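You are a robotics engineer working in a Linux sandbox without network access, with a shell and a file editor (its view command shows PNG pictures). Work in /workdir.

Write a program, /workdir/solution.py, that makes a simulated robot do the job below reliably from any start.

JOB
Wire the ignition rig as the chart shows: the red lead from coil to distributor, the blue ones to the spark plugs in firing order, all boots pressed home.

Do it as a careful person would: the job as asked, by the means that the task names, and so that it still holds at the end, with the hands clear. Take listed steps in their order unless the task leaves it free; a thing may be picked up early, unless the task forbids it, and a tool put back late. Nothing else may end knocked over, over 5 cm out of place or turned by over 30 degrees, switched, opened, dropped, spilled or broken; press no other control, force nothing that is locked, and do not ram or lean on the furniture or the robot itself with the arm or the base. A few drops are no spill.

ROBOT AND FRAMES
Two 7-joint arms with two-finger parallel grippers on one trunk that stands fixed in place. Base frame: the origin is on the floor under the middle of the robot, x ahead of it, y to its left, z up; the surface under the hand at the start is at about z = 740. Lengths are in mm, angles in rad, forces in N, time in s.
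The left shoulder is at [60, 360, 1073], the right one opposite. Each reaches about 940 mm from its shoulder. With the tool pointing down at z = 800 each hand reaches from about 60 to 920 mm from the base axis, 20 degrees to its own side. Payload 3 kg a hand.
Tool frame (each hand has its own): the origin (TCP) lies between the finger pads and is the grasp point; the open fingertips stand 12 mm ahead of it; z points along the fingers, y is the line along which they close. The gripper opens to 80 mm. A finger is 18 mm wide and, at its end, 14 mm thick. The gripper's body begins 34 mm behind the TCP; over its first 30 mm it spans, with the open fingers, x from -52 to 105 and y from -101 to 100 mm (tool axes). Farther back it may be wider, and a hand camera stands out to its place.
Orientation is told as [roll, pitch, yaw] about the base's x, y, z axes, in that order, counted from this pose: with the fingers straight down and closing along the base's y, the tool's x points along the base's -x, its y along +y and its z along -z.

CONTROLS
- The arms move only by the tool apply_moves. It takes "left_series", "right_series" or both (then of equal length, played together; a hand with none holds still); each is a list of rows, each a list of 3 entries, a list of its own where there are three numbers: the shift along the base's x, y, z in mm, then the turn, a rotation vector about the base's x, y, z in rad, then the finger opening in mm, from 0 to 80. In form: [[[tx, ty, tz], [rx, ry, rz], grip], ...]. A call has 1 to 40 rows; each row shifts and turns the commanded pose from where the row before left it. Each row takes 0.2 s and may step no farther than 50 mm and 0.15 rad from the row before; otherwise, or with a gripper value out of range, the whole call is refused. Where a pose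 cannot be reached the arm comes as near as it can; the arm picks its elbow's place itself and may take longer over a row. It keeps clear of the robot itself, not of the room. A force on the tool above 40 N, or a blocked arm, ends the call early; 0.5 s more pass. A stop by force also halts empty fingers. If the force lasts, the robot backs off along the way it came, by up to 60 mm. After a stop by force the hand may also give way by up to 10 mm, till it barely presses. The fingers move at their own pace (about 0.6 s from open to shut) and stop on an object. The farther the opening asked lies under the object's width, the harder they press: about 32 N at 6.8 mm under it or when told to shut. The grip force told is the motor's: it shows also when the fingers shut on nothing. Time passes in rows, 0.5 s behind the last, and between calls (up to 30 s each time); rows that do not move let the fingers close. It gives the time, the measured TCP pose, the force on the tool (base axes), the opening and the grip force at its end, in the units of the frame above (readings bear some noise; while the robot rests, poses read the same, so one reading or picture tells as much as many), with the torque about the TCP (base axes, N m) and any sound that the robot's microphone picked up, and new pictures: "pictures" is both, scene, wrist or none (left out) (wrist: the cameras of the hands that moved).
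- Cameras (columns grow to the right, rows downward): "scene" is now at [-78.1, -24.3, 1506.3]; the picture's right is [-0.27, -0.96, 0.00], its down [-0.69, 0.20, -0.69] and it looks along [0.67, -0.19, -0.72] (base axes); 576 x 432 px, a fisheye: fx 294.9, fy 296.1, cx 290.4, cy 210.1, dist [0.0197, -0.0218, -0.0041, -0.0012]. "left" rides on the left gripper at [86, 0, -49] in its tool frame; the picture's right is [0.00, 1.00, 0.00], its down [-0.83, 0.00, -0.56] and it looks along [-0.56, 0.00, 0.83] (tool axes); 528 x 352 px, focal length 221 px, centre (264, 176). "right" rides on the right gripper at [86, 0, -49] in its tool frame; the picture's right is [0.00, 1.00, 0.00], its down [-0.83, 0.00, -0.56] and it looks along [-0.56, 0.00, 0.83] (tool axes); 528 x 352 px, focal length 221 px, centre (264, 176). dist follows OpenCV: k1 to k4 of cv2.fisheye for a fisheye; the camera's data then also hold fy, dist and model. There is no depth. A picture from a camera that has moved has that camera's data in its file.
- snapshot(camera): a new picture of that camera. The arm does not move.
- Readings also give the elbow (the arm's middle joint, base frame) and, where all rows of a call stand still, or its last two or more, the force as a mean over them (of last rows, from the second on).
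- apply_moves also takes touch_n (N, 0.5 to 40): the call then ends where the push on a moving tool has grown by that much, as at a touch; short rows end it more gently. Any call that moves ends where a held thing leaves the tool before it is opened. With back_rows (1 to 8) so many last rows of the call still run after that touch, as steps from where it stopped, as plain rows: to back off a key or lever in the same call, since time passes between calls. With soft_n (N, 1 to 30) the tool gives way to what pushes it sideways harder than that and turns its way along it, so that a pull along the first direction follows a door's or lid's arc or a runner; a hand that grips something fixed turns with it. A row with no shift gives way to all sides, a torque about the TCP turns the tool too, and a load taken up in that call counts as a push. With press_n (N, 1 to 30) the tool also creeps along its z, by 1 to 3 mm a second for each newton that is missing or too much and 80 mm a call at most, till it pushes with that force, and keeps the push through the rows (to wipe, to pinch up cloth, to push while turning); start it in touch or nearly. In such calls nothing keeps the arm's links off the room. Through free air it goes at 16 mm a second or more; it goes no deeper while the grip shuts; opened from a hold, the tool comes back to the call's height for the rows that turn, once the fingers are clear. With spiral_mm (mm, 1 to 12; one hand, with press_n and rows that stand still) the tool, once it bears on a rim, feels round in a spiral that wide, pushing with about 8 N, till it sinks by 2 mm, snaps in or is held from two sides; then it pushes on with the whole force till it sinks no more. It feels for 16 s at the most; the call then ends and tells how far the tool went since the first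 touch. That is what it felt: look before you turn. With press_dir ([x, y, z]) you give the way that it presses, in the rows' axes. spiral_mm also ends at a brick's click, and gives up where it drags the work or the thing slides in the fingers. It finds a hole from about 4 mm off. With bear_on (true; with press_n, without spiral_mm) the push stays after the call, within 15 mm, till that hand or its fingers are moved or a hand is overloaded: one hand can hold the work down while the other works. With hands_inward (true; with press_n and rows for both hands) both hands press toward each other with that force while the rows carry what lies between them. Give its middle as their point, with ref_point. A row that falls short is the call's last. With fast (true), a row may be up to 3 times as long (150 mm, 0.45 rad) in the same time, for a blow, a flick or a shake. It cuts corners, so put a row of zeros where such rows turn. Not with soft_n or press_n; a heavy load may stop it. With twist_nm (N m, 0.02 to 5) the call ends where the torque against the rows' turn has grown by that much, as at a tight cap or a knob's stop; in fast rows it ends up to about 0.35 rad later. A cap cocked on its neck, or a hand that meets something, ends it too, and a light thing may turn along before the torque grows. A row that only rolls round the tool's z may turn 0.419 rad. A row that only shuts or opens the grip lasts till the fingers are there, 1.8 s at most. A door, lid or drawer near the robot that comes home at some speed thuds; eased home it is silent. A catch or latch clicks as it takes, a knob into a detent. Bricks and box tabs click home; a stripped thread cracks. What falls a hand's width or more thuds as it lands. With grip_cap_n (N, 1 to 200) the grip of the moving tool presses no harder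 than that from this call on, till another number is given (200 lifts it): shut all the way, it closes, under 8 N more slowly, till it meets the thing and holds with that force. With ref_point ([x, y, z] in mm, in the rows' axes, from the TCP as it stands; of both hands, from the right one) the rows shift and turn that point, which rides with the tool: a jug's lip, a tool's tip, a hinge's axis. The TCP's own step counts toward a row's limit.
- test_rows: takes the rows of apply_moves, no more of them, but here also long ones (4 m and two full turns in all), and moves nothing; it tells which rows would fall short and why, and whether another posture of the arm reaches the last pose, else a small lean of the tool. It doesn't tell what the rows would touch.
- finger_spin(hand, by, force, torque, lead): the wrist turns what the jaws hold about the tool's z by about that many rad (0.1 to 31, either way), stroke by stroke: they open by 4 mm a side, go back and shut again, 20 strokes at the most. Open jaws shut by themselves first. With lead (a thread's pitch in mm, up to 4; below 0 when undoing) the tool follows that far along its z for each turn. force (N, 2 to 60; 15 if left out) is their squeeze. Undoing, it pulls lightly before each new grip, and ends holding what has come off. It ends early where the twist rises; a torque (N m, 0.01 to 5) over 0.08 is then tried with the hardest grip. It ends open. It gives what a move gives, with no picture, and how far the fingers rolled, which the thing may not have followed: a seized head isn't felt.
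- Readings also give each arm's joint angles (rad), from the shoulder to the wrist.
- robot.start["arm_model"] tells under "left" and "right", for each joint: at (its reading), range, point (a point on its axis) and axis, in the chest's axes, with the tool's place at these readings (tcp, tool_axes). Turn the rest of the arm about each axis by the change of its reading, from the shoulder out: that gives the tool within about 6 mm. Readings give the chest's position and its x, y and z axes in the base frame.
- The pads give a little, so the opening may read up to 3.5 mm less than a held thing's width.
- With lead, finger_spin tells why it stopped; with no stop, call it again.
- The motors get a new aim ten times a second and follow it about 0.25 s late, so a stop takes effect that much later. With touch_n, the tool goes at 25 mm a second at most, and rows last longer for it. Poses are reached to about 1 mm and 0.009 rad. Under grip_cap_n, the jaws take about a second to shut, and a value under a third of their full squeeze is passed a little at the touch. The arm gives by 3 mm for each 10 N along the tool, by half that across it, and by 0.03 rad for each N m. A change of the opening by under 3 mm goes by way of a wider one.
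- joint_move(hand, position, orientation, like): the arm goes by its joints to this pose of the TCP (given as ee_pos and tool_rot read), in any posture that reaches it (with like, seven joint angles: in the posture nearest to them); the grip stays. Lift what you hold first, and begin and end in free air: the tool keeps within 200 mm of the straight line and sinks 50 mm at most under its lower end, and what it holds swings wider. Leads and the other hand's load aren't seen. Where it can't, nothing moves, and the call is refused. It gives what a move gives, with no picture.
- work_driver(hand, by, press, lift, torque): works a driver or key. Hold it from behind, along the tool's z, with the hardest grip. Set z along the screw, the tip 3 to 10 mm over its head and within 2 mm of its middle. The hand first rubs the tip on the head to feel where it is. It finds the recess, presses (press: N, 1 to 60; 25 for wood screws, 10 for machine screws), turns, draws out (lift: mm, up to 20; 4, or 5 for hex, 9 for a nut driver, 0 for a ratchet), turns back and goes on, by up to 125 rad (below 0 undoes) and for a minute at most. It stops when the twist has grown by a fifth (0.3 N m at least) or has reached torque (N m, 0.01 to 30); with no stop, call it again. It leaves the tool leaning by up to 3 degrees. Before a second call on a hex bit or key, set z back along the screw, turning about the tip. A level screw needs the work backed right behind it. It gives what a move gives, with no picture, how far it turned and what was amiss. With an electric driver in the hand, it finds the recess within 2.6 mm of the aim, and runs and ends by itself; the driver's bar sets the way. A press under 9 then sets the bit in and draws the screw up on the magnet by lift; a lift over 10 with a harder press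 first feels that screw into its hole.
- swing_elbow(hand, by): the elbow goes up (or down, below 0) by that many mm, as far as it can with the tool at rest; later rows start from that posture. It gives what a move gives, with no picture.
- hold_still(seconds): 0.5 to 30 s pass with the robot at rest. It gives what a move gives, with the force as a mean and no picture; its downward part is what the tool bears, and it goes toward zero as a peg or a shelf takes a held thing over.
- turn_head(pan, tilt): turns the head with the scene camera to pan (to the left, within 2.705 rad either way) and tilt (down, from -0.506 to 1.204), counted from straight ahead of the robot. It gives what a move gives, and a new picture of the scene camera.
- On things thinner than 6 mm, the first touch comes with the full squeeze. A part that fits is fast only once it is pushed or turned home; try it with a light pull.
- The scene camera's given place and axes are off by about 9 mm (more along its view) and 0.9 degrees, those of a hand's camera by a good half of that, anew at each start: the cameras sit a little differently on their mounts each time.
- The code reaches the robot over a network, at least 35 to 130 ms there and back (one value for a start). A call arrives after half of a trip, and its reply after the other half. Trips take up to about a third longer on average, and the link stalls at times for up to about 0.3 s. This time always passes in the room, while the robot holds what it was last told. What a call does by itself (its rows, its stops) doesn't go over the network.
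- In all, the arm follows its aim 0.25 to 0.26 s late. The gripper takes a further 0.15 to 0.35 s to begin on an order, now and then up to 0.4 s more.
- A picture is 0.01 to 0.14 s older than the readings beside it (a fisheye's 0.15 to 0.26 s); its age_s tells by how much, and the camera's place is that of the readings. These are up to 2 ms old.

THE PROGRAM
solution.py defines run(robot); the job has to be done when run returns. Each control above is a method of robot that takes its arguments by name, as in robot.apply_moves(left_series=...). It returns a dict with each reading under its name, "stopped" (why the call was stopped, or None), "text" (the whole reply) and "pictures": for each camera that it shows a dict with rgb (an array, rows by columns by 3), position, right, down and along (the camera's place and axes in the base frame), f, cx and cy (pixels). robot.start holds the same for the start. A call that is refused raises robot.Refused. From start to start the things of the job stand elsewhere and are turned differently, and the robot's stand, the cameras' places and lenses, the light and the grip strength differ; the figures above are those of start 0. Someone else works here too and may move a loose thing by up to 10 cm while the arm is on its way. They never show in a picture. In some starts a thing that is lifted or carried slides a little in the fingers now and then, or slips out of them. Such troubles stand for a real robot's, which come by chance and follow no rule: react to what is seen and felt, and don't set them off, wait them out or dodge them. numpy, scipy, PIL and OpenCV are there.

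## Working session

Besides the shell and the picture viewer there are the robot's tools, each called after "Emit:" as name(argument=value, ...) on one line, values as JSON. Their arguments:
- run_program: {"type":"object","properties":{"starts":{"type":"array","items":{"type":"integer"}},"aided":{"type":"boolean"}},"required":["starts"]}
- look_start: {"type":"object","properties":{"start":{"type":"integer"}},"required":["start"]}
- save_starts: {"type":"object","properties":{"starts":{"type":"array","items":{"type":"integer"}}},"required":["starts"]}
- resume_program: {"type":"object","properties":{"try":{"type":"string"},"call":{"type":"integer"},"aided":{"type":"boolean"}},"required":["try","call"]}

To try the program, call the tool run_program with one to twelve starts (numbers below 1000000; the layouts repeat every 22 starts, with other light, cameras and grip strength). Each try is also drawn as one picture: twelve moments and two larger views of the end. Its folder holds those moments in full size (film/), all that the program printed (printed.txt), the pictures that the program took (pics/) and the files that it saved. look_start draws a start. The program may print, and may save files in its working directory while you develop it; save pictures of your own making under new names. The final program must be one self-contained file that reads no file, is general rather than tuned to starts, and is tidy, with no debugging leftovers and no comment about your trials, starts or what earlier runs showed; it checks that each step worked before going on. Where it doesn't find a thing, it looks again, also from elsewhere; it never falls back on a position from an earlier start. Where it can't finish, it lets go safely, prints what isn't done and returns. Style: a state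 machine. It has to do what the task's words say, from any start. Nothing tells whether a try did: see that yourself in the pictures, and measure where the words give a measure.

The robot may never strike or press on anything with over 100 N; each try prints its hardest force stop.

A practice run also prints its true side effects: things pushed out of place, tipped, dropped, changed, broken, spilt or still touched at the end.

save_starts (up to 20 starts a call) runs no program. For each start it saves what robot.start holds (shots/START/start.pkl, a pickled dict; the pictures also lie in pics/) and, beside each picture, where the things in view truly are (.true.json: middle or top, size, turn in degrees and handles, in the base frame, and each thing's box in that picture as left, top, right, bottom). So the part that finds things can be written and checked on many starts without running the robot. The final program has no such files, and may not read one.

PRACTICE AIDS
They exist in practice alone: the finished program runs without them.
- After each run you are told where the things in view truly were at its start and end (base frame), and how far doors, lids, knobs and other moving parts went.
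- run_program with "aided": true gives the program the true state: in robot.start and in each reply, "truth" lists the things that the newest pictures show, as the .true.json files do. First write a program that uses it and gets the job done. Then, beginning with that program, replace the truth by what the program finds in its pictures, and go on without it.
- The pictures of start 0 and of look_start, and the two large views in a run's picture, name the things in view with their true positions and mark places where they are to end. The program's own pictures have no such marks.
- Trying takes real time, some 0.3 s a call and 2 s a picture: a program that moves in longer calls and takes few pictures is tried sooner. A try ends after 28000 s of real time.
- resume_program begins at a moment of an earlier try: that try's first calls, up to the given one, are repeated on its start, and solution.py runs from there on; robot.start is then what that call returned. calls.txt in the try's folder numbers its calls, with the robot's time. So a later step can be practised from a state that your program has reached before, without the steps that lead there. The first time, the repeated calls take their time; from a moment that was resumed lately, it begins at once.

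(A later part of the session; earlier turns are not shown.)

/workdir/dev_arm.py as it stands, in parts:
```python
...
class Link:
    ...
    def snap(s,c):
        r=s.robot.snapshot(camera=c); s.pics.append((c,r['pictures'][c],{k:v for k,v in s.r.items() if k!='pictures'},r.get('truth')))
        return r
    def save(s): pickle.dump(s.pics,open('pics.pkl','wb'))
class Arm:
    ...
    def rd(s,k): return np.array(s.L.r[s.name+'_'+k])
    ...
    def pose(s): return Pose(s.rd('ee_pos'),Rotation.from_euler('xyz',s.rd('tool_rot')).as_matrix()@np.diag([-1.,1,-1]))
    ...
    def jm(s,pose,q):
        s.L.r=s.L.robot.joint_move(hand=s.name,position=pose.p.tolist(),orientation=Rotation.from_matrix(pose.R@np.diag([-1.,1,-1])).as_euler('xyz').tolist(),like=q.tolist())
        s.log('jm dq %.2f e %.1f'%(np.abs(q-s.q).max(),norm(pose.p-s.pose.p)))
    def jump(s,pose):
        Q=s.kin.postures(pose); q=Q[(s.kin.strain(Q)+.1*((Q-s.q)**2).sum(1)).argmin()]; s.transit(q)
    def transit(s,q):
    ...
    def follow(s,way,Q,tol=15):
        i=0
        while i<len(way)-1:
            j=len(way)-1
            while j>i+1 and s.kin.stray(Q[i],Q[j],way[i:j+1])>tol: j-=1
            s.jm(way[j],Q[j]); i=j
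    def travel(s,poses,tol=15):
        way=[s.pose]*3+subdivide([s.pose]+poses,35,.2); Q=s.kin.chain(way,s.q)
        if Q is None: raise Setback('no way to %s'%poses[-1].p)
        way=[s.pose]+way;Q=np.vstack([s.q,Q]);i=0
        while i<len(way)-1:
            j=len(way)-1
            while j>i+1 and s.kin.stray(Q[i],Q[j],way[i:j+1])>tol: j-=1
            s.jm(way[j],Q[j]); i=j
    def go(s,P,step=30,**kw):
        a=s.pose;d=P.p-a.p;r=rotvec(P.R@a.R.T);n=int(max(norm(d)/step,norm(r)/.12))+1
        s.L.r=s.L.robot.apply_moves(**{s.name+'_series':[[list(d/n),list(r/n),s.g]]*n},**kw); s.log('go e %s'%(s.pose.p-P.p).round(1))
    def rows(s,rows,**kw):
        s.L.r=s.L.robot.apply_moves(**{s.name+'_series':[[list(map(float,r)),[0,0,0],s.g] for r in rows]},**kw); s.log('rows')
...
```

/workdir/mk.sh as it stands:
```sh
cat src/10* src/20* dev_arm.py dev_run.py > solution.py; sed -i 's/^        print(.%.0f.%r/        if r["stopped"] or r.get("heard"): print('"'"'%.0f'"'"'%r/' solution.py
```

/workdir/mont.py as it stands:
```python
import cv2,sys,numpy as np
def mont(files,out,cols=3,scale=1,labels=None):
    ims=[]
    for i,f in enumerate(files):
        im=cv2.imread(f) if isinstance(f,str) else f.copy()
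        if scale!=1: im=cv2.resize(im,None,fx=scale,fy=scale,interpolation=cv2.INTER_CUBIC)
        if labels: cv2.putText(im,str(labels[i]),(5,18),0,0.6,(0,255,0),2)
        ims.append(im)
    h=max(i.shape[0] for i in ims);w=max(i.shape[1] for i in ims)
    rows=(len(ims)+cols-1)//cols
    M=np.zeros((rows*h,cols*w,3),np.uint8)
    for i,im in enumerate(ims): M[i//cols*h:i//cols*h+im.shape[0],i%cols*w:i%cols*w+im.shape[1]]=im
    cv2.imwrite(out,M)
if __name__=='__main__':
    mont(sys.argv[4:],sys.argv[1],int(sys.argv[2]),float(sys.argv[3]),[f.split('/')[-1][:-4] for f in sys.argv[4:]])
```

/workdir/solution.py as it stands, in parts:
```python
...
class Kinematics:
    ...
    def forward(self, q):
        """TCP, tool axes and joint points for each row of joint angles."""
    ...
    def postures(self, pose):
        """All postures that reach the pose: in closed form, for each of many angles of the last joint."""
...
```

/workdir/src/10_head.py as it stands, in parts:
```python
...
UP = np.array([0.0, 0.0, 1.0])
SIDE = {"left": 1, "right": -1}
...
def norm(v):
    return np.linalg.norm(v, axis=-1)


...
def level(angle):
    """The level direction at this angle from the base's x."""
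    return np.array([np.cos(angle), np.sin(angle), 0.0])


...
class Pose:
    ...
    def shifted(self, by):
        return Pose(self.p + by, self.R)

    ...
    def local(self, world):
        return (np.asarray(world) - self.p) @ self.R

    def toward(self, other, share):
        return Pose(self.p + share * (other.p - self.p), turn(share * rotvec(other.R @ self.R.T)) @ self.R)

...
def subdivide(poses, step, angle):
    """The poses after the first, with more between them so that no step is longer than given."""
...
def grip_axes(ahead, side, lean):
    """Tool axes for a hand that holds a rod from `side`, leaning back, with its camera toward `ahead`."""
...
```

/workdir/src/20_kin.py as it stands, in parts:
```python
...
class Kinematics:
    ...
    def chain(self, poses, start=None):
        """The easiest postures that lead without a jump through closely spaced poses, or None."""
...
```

View /workdir/v/m1.png

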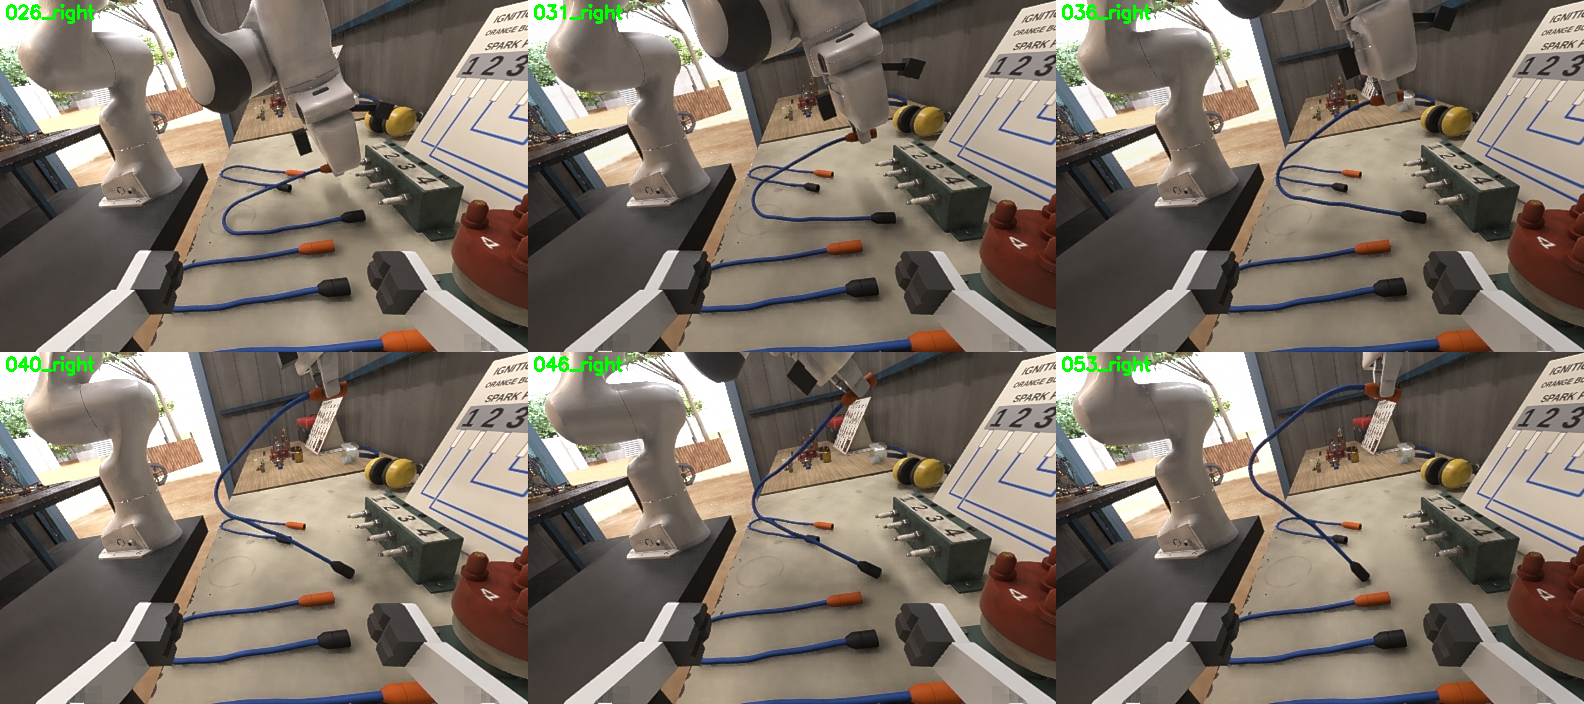

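```bash
cd /workdir
cat > dev_run.py <<'E'
RIG=dict(C=[657.3,-209.0,858.6],K=[619.2,-329.6,785.5],P1=[607,65.9,785],P2=[607,19.8,785],P3=[607,-26.4,785],P4=[607,-72.4,785],T1=[634.6,-186.4,858.6],T2=[634.6,-231.6,858.6],T3=[680,-186.4,858.6],T4=[680,-231.6,858.6])
RIG={k:np.array(v)+[-50,150,0] for k,v in RIG.items()}
X=level(0);C0=RIG['C']*[1,1,0]
def run(robot):
    L=Link(robot);A={h:Arm(L,h) for h in SIDE}
    def park(a): a.jump(Pose(np.array([430,a.side*430,1080]),grip_axes(level(a.side*1.2),UP,.3)))
    for a in A.values(): park(a)
    robot.turn_head(pan=-0.05,tilt=0.85)
    def see(p=True):
        T=L.snap('scene')['truth']
        if p: print('  black',[(*(np.array(t['centre'])-C0).round().tolist(),t['yaw']+90) for t in T if 'black' in t['name']])
        return T
    def at(x,y,z,yaw,lean): return Pose(C0+[x,y,z],grip_axes(level(np.radians(yaw)),UP,lean))
    def pick(h,col,near,hint,lean,carry):
        a=A[h];t=min((t for t in see(0) if col in t['name']),key=lambda t:norm(np.array(t['centre'])-C0-[*near,749]))
        c=np.array(t['centre']);d=level(np.radians(t['yaw']+90));d=d*np.sign(d@level(np.radians(hint)))
        G=Pose(np.r_[c[:2],756.5 if lean>.5 else 755.5]-d*(3 if col=='black' else 0),grip_axes(d,UP,lean)); off=G.local(c)
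        a.g=28; a.rows([[0,0,0]])
        legs=[[G.shifted(UP*330),G.shifted(UP*30)]]
        for leg in carry(G,off): legs.append([legs[-1][-1]]+leg)
        W=[subdivide(l,35,.2) for l in legs]
        Q=a.kin.chain(sum(W,[])); a.transit(Q[0]); a.follow(W[0],Q)
        a.jm(G.shifted(UP*8),a.q); a.go(G,2)
        a.g=0; a.rows([[0,0,0]]); print('  w',a.rd('width'),a.rd('force')); a.go(G.shifted(UP*30)); n=len(W[0])
        for w in W[1:]:
            a.follow([a.pose]+w,Q[n-1:]); n+=len(w)
            if w is not W[-1]: robot.hold_still(seconds=2); T=see(0); print('  hang',[((np.array(t['centre'])-a.pose.p).round().tolist(),t['tilt']) for t in T if 'black' in t['name'] and 760<t['centre'][2]<850 and t['tilt']<60])
        return a,off
    def leave(a):
        a.g=24; a.rows([[0,0,0]]); P=a.pose
        a.go(P.shifted(-P.R[:,2]*30))
        a.travel([Pose(np.r_[a.pose.p[:2],1070],P.R)]); L.snap(a.name); park(a); see()
    def stage(near,hint,y):
        print('== stage',y)
        a,_=pick('left','orange',near,hint,.35,lambda G,off:[[G.shifted(UP*430),at(-20,y,1185,0,.35)],[at(-20,y,1080,0,.35),at(-80,y,950,0,.35),at(-80,y,760,0,.35)]]); leave(a)
    def plug(h,col,near,hint,tgt,az=None,spot=None):
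        print('==',tgt);lean=.35 if az is None else .72;half=25 if col=='orange' else 18
        ax=X if az is None else -UP;R=grip_axes(ax,UP if az is None else level(np.radians(az)),lean)
        end=lambda off:Pose(RIG[tgt]-ax*half-R@off,R)
        def carry(G,off):
            E=end(off)
            if spot:
                x,y=spot[0]+95,spot[1]-40;yp=RIG[tgt][1]-C0[1]
                return [[G.shifted(UP*430),at(x,y,1185,-30,lean)],[at(x,y,1080,-30,lean),at(x,y+70,1000,-30,lean),at(-130,yp,900,-15,lean),E.shifted(-40*X+40*UP),E.shifted(-30*X)]]
            if az is None: return [[E.shifted(-40*X+10*UP)]]
            if tgt=='C': return [[E.shifted([-120,-40,80]),E.shifted(UP*50)]]
            M=Pose(C0+[-150,60 if az>0 else -20,1020],G.toward(E,.5).R)
            return [[G.shifted([20,30,200]),M,E.shifted(UP*130),E.shifted(UP*50)]]
        a,off=pick(h,col,near,hint,lean,carry);E=end(off)
        a.go(E.shifted(-ax*14));a.go(E.shifted(-ax*8));a.go(E.shifted(-ax*3));L.snap(h);print('  F',a.rd('force'))
        a.rows([ax*2]*(((16 if half==18 else 28)+3)//2))
        for k in range(6):
            if a.L.r.get('heard') or a.rd('force')@ax<-28: break
            a.rows([ax*1.5]*2)
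        a.rows([-ax*1.5]*3); leave(a)
    try:
        stage((-90,226),0,400);stage((-154,103),0,445);stage((-94,-24),0,490)
        plug('right','black',(-47,-186),0,'K');plug('right','black',(-40,-245),0,'C',-90)
        plug('left','orange',(-80,490),0,'P2',spot=(-290,-10))
        plug('left','orange',(-80,445),0,'P4',spot=(-275,-100))
        plug('left','orange',(-80,400),0,'P3',spot=(-310,-55))
        plug('left','orange',(-154,347),0,'P1',spot=(-220,50))
        plug('left','black',(-220,50),-80,'T1',90)
        plug('left','black',(-310,-55),-80,'T3',100)
        plug('right','black',(-275,-100),-80,'T4',-90)
        plug('right','black',(-290,-10),-80,'T2',-90)
    finally: L.save()
E
sed -i "s/; print('transit'.*$//" dev_arm.py; sh mk.sh
```

```text
(no output)
```

Emit:
run_program(starts=[2], aided=true)

```text
start 2: the program crashed; ended at 116 s after 83 calls; force stops 1, the hardest at 40 N; side effects: none; picture: runs/014_start2/film.png
truly, at the start (base frame, mm): blue ignition lead middle [332.0, 336.0, 744.0]; black tower boot middle [419.0, 231.0, 749.0], turned -127.0 degrees; orange plug boot middle [453.0, 288.0, 748.0], turned -127.0 degrees; blue ignition lead middle [391.0, 133.0, 744.0]; black tower boot middle [524.0, 101.0, 749.0], turned -90.0 degrees; orange plug boot middle [517.0, 167.0, 748.0], turned -90.0 degrees; blue ignition lead middle [327.0, 11.0, 744.0]; black tower boot middle [459.0, -22.0, 749.0], turned -90.0 degrees; orange plug boot middle [453.0, 44.0, 748.0], turned -90.0 degrees; blue ignition lead middle [386.0, -114.0, 744.0]; black tower boot middle [518.0, -149.0, 749.0], turned -91.0 degrees; orange plug boot middle [513.0, -83.0, 748.0], turned -91.0 degrees; red ignition lead middle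 [446.0, -316.0, 744.0]; black tower boot middle [580.0, -308.0, 749.0], turned -72.0 degrees; black tower boot middle [560.0, -245.0, 749.0], turned -72.0 degrees; wiring chart middle [800.0, 78.0, 873.0], turned -87.0 degrees
truly, at the end (base frame, mm): blue ignition lead middle [332.0, 336.0, 744.0]; black tower boot middle [419.0, 231.0, 749.0], turned -126.0 degrees; orange plug boot middle [453.0, 288.0, 748.0], turned -127.0 degrees; blue ignition lead middle [395.0, 323.0, 746.0]; black tower boot middle [513.0, 245.0, 749.0], turned -110.0 degrees; orange plug boot middle [529.0, 341.0, 748.0], turned -98.0 degrees; blue ignition lead middle [385.0, 359.0, 749.0]; black tower boot middle [478.0, 243.0, 750.0], turned -128.0 degrees; orange plug boot middle [527.0, 383.0, 748.0], turned -97.0 degrees; blue ignition lead middle [386.0, -114.0, 744.0]; black tower boot middle [518.0, -149.0, 749.0], turned -91.0 degrees; orange plug boot middle [513.0, -83.0, 748.0], turned -91.0 degrees; red ignition lead middle [446.0, -316.0, 744.0]; black tower boot middle [580.0, -308.0, 749.0], turned -72.0 degrees; black tower boot middle [560.0, -245.0, 749.0], turned -72.0 degrees; ear defenders middle [800.0, 480.0, 781.0], turned -65.0 degrees
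== stage 400
  w 16.4 [ 0.  -0.2 -0.4]
  hang []
  black [(-188.0, 290.0, 749.0, -36.0), (-94.0, 304.0, 749.0, -20.0), (-148.0, 37.0, 749.0, 0.0), (-89.0, -90.0, 749.0, -1.0), (-27.0, -249.0, 749.0, 18.0), (-47.0, -186.0, 749.0, 18.0)]
== stage 445
  w 16.2 [ 0.4  0.  -0.8]
  hang []
  black [(-188.0, 290.0, 749.0, -36.0), (-94.0, 304.0, 749.0, -20.0), (-129.0, 302.0, 750.0, -38.0), (-89.0, -90.0, 749.0, -1.0), (-27.0, -249.0, 749.0, 18.0), (-47.0, -186.0, 749.0, 18.0)]
== stage 490
92 l jm dq 0.02 e 16.4 [513.1 -82.5 779.9] F [-0.8 -0.6  2.1] w 28.1 [ 0.9  0.7 -0.1  2.  -0.7  0.3 -1.7] stopped (left hand): the force on the tool passed its limit at 40 N (the readings are from 
  w 0.1 [ 0.   6.3 33.8]
  hang []
Traceback (most recent call last):
  File "solution.py", line 315, in run
    stage((-90,226),0,400);stage((-154,103),0,445);stage((-94,-24),0,490)
                                                   ~~~~~^^^^^^^^^^^^^^^^^
  File "solution.py", line 293, in stage
    a,_=pick('left','orange',near,hint,.35,lambda G,off:[[G.shifted(UP*430),at(-20,y,1185,0,.35)],[at(-20,y,1080,0,.35),at(-80,y,950,0,.35),at(-80,y,760,0,.35)]]); leave(a)
                                                                                                                                                                    ~~~~~^^^
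  File "solution.py", line 290, in leave
    a.travel([Pose(np.r_[a.pose.p[:2],1070],P.R)]); L.snap(a.name); park(a); see()
    ~~~~~~~~^^^^^^^^^^^^^^^^^^^^^^^^^^^^^^^^^^^^^^
  File "solution.py", line 243, in travel
    if Q is None: raise Setback('no way to %s'%poses[-1].p)
                  ^^^^^^^^^^^^^^^^^^^^^^^^^^^^^^^^^^^^^^^^^
<run_path>.Setback: no way to [ 517.4  430.6 1070. ]
```

```bash
cd /workdir && cp dev_run.py dev_chor.py && cat > dev_run.py <<'E'
RIG=dict(C=[657.3,-209.0,858.6],K=[619.2,-329.6,785.5],P1=[607,65.9,785],P2=[607,19.8,785],P3=[607,-26.4,785],P4=[607,-72.4,785],T1=[634.6,-186.4,858.6],T2=[634.6,-231.6,858.6],T3=[680,-186.4,858.6],T4=[680,-231.6,858.6])
RIG={k:np.array(v)+[-50,149.5,0] for k,v in RIG.items()}
X=level(0);Y=level(np.pi/2)
def run(robot):
    L=Link(robot);A={h:Arm(L,h) for h in SIDE}
    def park(a): a.jump(Pose(np.array([430,a.side*430,1080]),grip_axes(level(a.side*1.2),UP,.3)))
    for a in A.values(): park(a)
    for h,c,yaw,tgt,lean,half in [('left',[517,167,748],0,'P2',.35,25),('right',[580,-308,749],18,'T2',.72,18)]:
        a=A[h];c=np.array(c,float);d=level(np.radians(yaw))
        G=Pose(np.r_[c[:2],756]-d*(3 if half==18 else 0),grip_axes(d,UP,lean)); off=G.local(c)
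        ax,sd=(X,UP) if half==25 else (-UP,-Y);R=grip_axes(ax,sd,lean);E=Pose(RIG[tgt]-ax*half-R@off,R)
        a.g=28; a.rows([[0,0,0]])
        W1=subdivide([G.shifted(UP*330),G.shifted(UP*30)],35,.2);W2=subdivide([G.shifted(UP*30),E.shifted([-30,0,20] if half==25 else [-100,-60,80]),E.shifted(-ax*25)],35,.2)
        Q=a.kin.chain(W1+W2); a.transit(Q[0]); a.follow(W1,Q);a.jm(G.shifted(UP*8),a.q); a.go(G,2)
        a.g=0; a.rows([[0,0,0]]); off=a.pose.local(c)*[1,0,1];E=Pose(RIG[tgt]-ax*half-R@off,R)
        a.go(G.shifted(UP*30));a.follow([a.pose]+W2,Q[len(W1)-1:])
        B=np.c_[ax,sd,R[:,1]]
        def rep(t): print(t,'pos',((a.pose.p-E.p)@B).round(1),'F',(a.rd('force')@B).round(1),(L.r['stopped'] or '')[:150],L.r.get('heard'))
        for o in [(0,0),(0,2),(0,3),(0,4),(2,0),(-3,0),(4,0)]:
            a.jm(E.shifted(-ax*4+sd*o[0]+R[:,1]*o[1]),a.q); rep(o)
            a.rows([ax*2]*(6 if half==18 else 9),touch_n=12); rep('    ')
            a.rows([-ax*4]*5)
        L.snap(h)
        a.jm(E.shifted(-ax*2+sd*3+R[:,1]*3),a.q); rep('spiral')
        a.rows([[0,0,0]]*5,press_n=20,press_dir=ax.tolist(),spiral_mm=6); rep('   ');print([l for l in L.r['text'].split('\n') if not l.startswith(('left_','right_','chest','head'))])
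        L.snap(h); print([t for t in L.snap('scene')['truth'] if 'boot' in t['name'] and t['centre'][2]>770])
        a.rows([[0,0,0]]*10,press_n=22,press_dir=ax.tolist()); rep('   press')
        for k in range(7): a.rows([-ax*1]*2); rep('   pull')
        a.g=24; a.rows([[0,0,0]]); P=a.pose; a.go(P.shifted(-P.R[:,2]*30)); a.travel([Pose(np.r_[a.pose.p[:2],1070],P.R)]); park(a)
E
sh mk.sh; sed -i 's/if r\["stopped"\] or r.get("heard"): print/if 0: print/' solution.py
```

```text
(no output)
```

Emit:
run_program(starts=[2], aided=true)

```text
start 2: the program crashed; ended at 89 s after 58 calls; force stops 0; side effects: none; picture: runs/015_start2/film.png
truly, at the start (base frame, mm): blue ignition lead middle [332.0, 336.0, 744.0]; black tower boot middle [419.0, 231.0, 749.0], turned -127.0 degrees; orange plug boot middle [453.0, 288.0, 748.0], turned -127.0 degrees; blue ignition lead middle [391.0, 133.0, 744.0]; black tower boot middle [524.0, 101.0, 749.0], turned -90.0 degrees; orange plug boot middle [517.0, 167.0, 748.0], turned -90.0 degrees; blue ignition lead middle [327.0, 11.0, 744.0]; black tower boot middle [459.0, -22.0, 749.0], turned -90.0 degrees; orange plug boot middle [453.0, 44.0, 748.0], turned -90.0 degrees; blue ignition lead middle [386.0, -114.0, 744.0]; black tower boot middle [518.0, -149.0, 749.0], turned -91.0 degrees; orange plug boot middle [513.0, -83.0, 748.0], turned -91.0 degrees; red ignition lead middle [446.0, -316.0, 744.0]; black tower boot middle [580.0, -308.0, 749.0], turned -72.0 degrees; black tower boot middle [560.0, -245.0, 749.0], turned -72.0 degrees; wiring chart middle [800.0, 78.0, 873.0], turned -87.0 degrees
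truly, at the end (base frame, mm): blue ignition lead middle [332.0, 336.0, 744.0]; black tower boot middle [419.0, 231.0, 749.0], turned -127.0 degrees; orange plug boot middle [453.0, 288.0, 748.0], turned -127.0 degrees; blue ignition lead middle [425.0, 143.0, 755.0]; black tower boot middle [549.0, 91.0, 749.0], turned -95.0 degrees; orange plug boot middle [556.0, 169.0, 785.0], turned -89.0 degrees; blue ignition lead middle [327.0, 11.0, 744.0]; black tower boot middle [459.0, -22.0, 749.0], turned -90.0 degrees; orange plug boot middle [453.0, 44.0, 748.0], turned -90.0 degrees; blue ignition lead middle [386.0, -114.0, 744.0]; black tower boot middle [518.0, -149.0, 749.0], turned -91.0 degrees; orange plug boot middle [513.0, -83.0, 748.0], turned -91.0 degrees; red ignition lead middle [446.0, -316.0, 744.0]; black tower boot middle [580.0, -308.0, 749.0], turned -72.0 degrees; black tower boot middle [560.0, -245.0, 749.0], turned -72.0 degrees
ne
     pos [ 9.1 -0.6  1.1] F [-1.2 -0.4 -3.1] stopped in row 9 (left hand): the force on the tool changed by as much as was asked; the commanded pose now lies on the row's line, as far along as th None
(0, 4) pos [-4.   0.2  4. ] F [ 0.1  0.  -0.6]  None
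     pos [ 7.6 -0.4  2.1] F [-1.2  0.2 -3.5] stopped in row 9 (left hand): the force on the tool changed by as much as was asked; the commanded pose now lies on the row's line, as far along as th None
(2, 0) pos [-3.8  2.1  0.1] F [ 0.3 -0.5  0.1]  None
     pos [13.   0.2  0.1] F [-2.  -4.6 -0.3]  None
(-3, 0) pos [-3.5 -2.   0.5] F [ 0.3  0.2 -0.6]  None
     pos [ 8.  -2.2 -0.1] F [-1.   0.5  0.5] stopped in row 9 (left hand): the force on the tool changed by as much as was asked; the commanded pose now lies on the row's line, as far along as th None
(4, 0) pos [-3.6  4.2  0.4] F [ 0.2 -0.3  0.3]  None
     pos [10.9  0.3  0.2] F [-4. -6.  0.]  None
spiral pos [-1.9  3.5  2.5] F [-0.3  0.  -0.5]  None
    pos [28.3  0.4  0.7] F [-2.2 -1.3 -1.8] stopped in row 5 (left hand): it sank and bears again, or is held from two sides; the commanded pose is now the measured one snap
['time_s: 67.6', "left joints allow a turn about the tool's z of: [1.92, -5.76]", 'the left tool went since the first touch: [27.9, 2.2, -1.7]', 'heard: snap', 'stopped in row 5 (left hand): it sank and bears again, or is held from two sides; the commanded pose is now the measured one']
[{'name': 'orange plug boot', 'centre': [560.0, 169.0, 786.0], 'size': [17.0, 16.0, 50.0], 'yaw': -89.0, 'tilt': 88, 'foot_top_z': [776.0, 795.0]}]
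   press pos [29.  -0.1  0.6] F [-21.6   4.3  -2.9]  None
   pull pos [29.  -0.1  0.6] F [-17.5   3.1  -0.6]  None
   pull pos [28.9 -0.2  0.6] F [-12.1   1.2  -2.3]  None
   pull pos [28.9 -0.2  0.6] F [-6.3  0.5 -0.1]  None
   pull pos [28.9 -0.2  0.5] F [-0.6 -0.3  0.3]  None
   pull pos [28.6 -0.2  0.5] F [ 4.2 -2.7  1.1]  None
   pull pos [27.7 -0.4  0.4] F [ 9.4 -2.1  0.5]  None
   pull pos [25.3 -0.4  0.2] F [ 8.  -2.6  1.3]  None
Traceback (most recent call last):
  File "solution.py", line 272, in run
    Q=a.kin.chain(W1+W2); a.transit(Q[0]); a.follow(W1,Q);a.jm(G.shifted(UP*8),a.q); a.go(G,2)
                                    ~^^^
TypeError: 'NoneType' object is not subscriptable
```

```bash
cd /workdir && sed -E 's/  +/ /g' runs/015_start2/printed.txt | head -30
```

```text
(0, 0) pos [-4. 0.2 -0.3] F [-0.1 0.8 -0.4] None
 pos [13.8 -0.3 0.1] F [-0.4 -1.7 1.3] None
(0, 2) pos [-3.5 0. 2.3] F [ 0.1 -0.2 0.1] None
 pos [13.9 -0.2 0.5] F [-2.5 -2.4 -2. ] None
(0, 3) pos [-4. 0.1 2.8] F [ 0.9 -0.7 -0.1] None
 pos [ 9.1 -0.6 1.1] F [-1.2 -0.4 -3.1] stopped in row 9 (left hand): the force on the tool changed by as much as was asked; the commanded pose now lies on the row's line, as far along as th None
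(0, 4) pos [-4. 0.2 4. ] F [ 0.1 0. -0.6] None
 pos [ 7.6 -0.4 2.1] F [-1.2 0.2 -3.5] stopped in row 9 (left hand): the force on the tool changed by as much as was asked; the commanded pose now lies on the row's line, as far along as th None
(2, 0) pos [-3.8 2.1 0.1] F [ 0.3 -0.5 0.1] None
 pos [13. 0.2 0.1] F [-2. -4.6 -0.3] None
(-3, 0) pos [-3.5 -2. 0.5] F [ 0.3 0.2 -0.6] None
 pos [ 8. -2.2 -0.1] F [-1. 0.5 0.5] stopped in row 9 (left hand): the force on the tool changed by as much as was asked; the commanded pose now lies on the row's line, as far along as th None
(4, 0) pos [-3.6 4.2 0.4] F [ 0.2 -0.3 0.3] None
 pos [10.9 0.3 0.2] F [-4. -6. 0.] None
spiral pos [-1.9 3.5 2.5] F [-0.3 0. -0.5] None
 pos [28.3 0.4 0.7] F [-2.2 -1.3 -1.8] stopped in row 5 (left hand): it sank and bears again, or is held from two sides; the commanded pose is now the measured one snap
['time_s: 67.6', "left joints allow a turn about the tool's z of: [1.92, -5.76]", 'the left tool went since the first touch: [27.9, 2.2, -1.7]', 'heard: snap', 'stopped in row 5 (left hand): it sank and bears again, or is held from two sides; the commanded pose is now the measured one']
[{'name': 'orange plug boot', 'centre': [560.0, 169.0, 786.0], 'size': [17.0, 16.0, 50.0], 'yaw': -89.0, 'tilt': 88, 'foot_top_z': [776.0, 795.0]}]
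 press pos [29. -0.1 0.6] F [-21.6 4.3 -2.9] None
 pull pos [29. -0.1 0.6] F [-17.5 3.1 -0.6] None
 pull pos [28.9 -0.2 0.6] F [-12.1 1.2 -2.3] None
 pull pos [28.9 -0.2 0.6] F [-6.3 0.5 -0.1] None
 pull pos [28.9 -0.2 0.5] F [-0.6 -0.3 0.3] None
 pull pos [28.6 -0.2 0.5] F [ 4.2 -2.7 1.1] None
 pull pos [27.7 -0.4 0.4] F [ 9.4 -2.1 0.5] None
 pull pos [25.3 -0.4 0.2] F [ 8. -2.6 1.3] None
Traceback (most recent call last):
```

```bash
cd /workdir
cat > t.py <<'E'
from solution import *
import matplotlib
E
python3 t.py; python3 - <<'E'
from solution import *
from mont import mont
class Rb: start=pickle.load(open('shots/2/start.pkl','rb'))
L=Link(Rb);a=Arm(L,'right')
ims=[]
for z in (756,850,950,1085):
  for lean in (.72,.35):
    Q=a.kin.postures(Pose(np.array([580,-308,z]),grip_axes(level(.3),UP,lean)))
    J=a.kin.forward(Q)[2]
    im=np.full((240,400,3),255,np.uint8)
    for q,j in zip(Q,J): cv2.circle(im,(int((q[6]+3.7)*68),int((j[3,1]+560)*.45)),1,(int(128+44*q[4]),0,int(128-44*q[4])),-1)
    ims.append(im)
mont(ims,'v/m1.png',4,1,[(z,l) for z in (756,850,950,1085) for l in (.72,.35)])
E
```

```text
Traceback (most recent call last):
  File "/workdir/t.py", line 2, in <module>
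    import matplotlib
ModuleNotFoundError: No module named 'matplotlib'
```

View /workdir/v/m1.png

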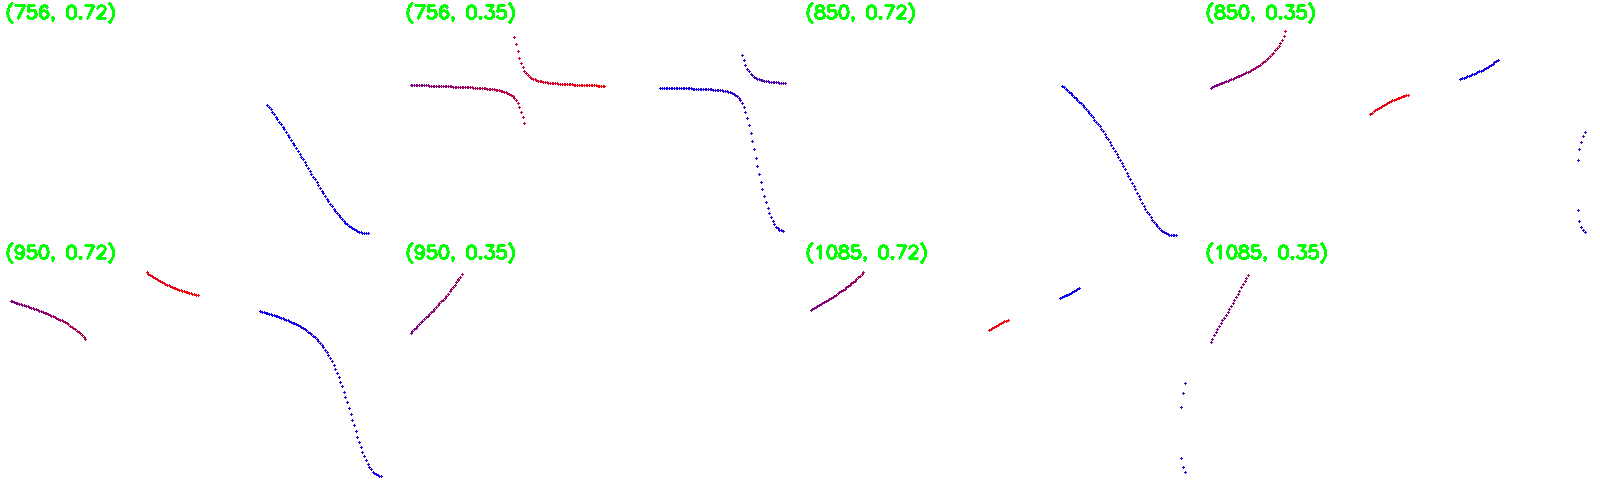

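```bash
cd /workdir && cat > t.py <<'E'
import pickle,numpy as np,cv2
from mont import mont
def proj(p,W):
    q=(W-p['position'])@np.c_[p['right'],p['down'],p['along']]
    r=np.hypot(q[...,0],q[...,1]);th=np.arctan2(r,q[...,2]);k=p['dist'];td=th*(1+k[0]*th**2+k[1]*th**4+k[2]*th**6+k[3]*th**8)
    return np.float32(np.stack([p['f']*td*q[...,0]/r+p['cx'],p['fy']*td*q[...,1]/r+p['cy']],-1))
ims=[]
for f,cap in [('011_start2',(607,-59)),('007_start0',(657,-209)),('007_start4',(757,-109))]:
    p=[x[1] for x in pickle.load(open('runs/%s/pics.pkl'%f,'rb')) if x[0]=='scene'][0]
    X,Y=np.meshgrid(np.arange(500,-500,-2.),np.arange(800,-800,-2.),indexing='ij')
    im=cv2.remap(p['rgb'][...,::-1],proj(p,np.stack([X+cap[0],Y+cap[1],0*X+740],-1)),None,1).copy()
    for x in range(-400,500,100):
        for y in range(-700,800,100): cv2.circle(im,((800-y)//2,(500-x)//2),2 if x and y else 3,(0,255,0),-1)
    ims.append(im)
mont(ims,'v/m1.png',2)
E
python3 t.py
```

```text
(no output)
```

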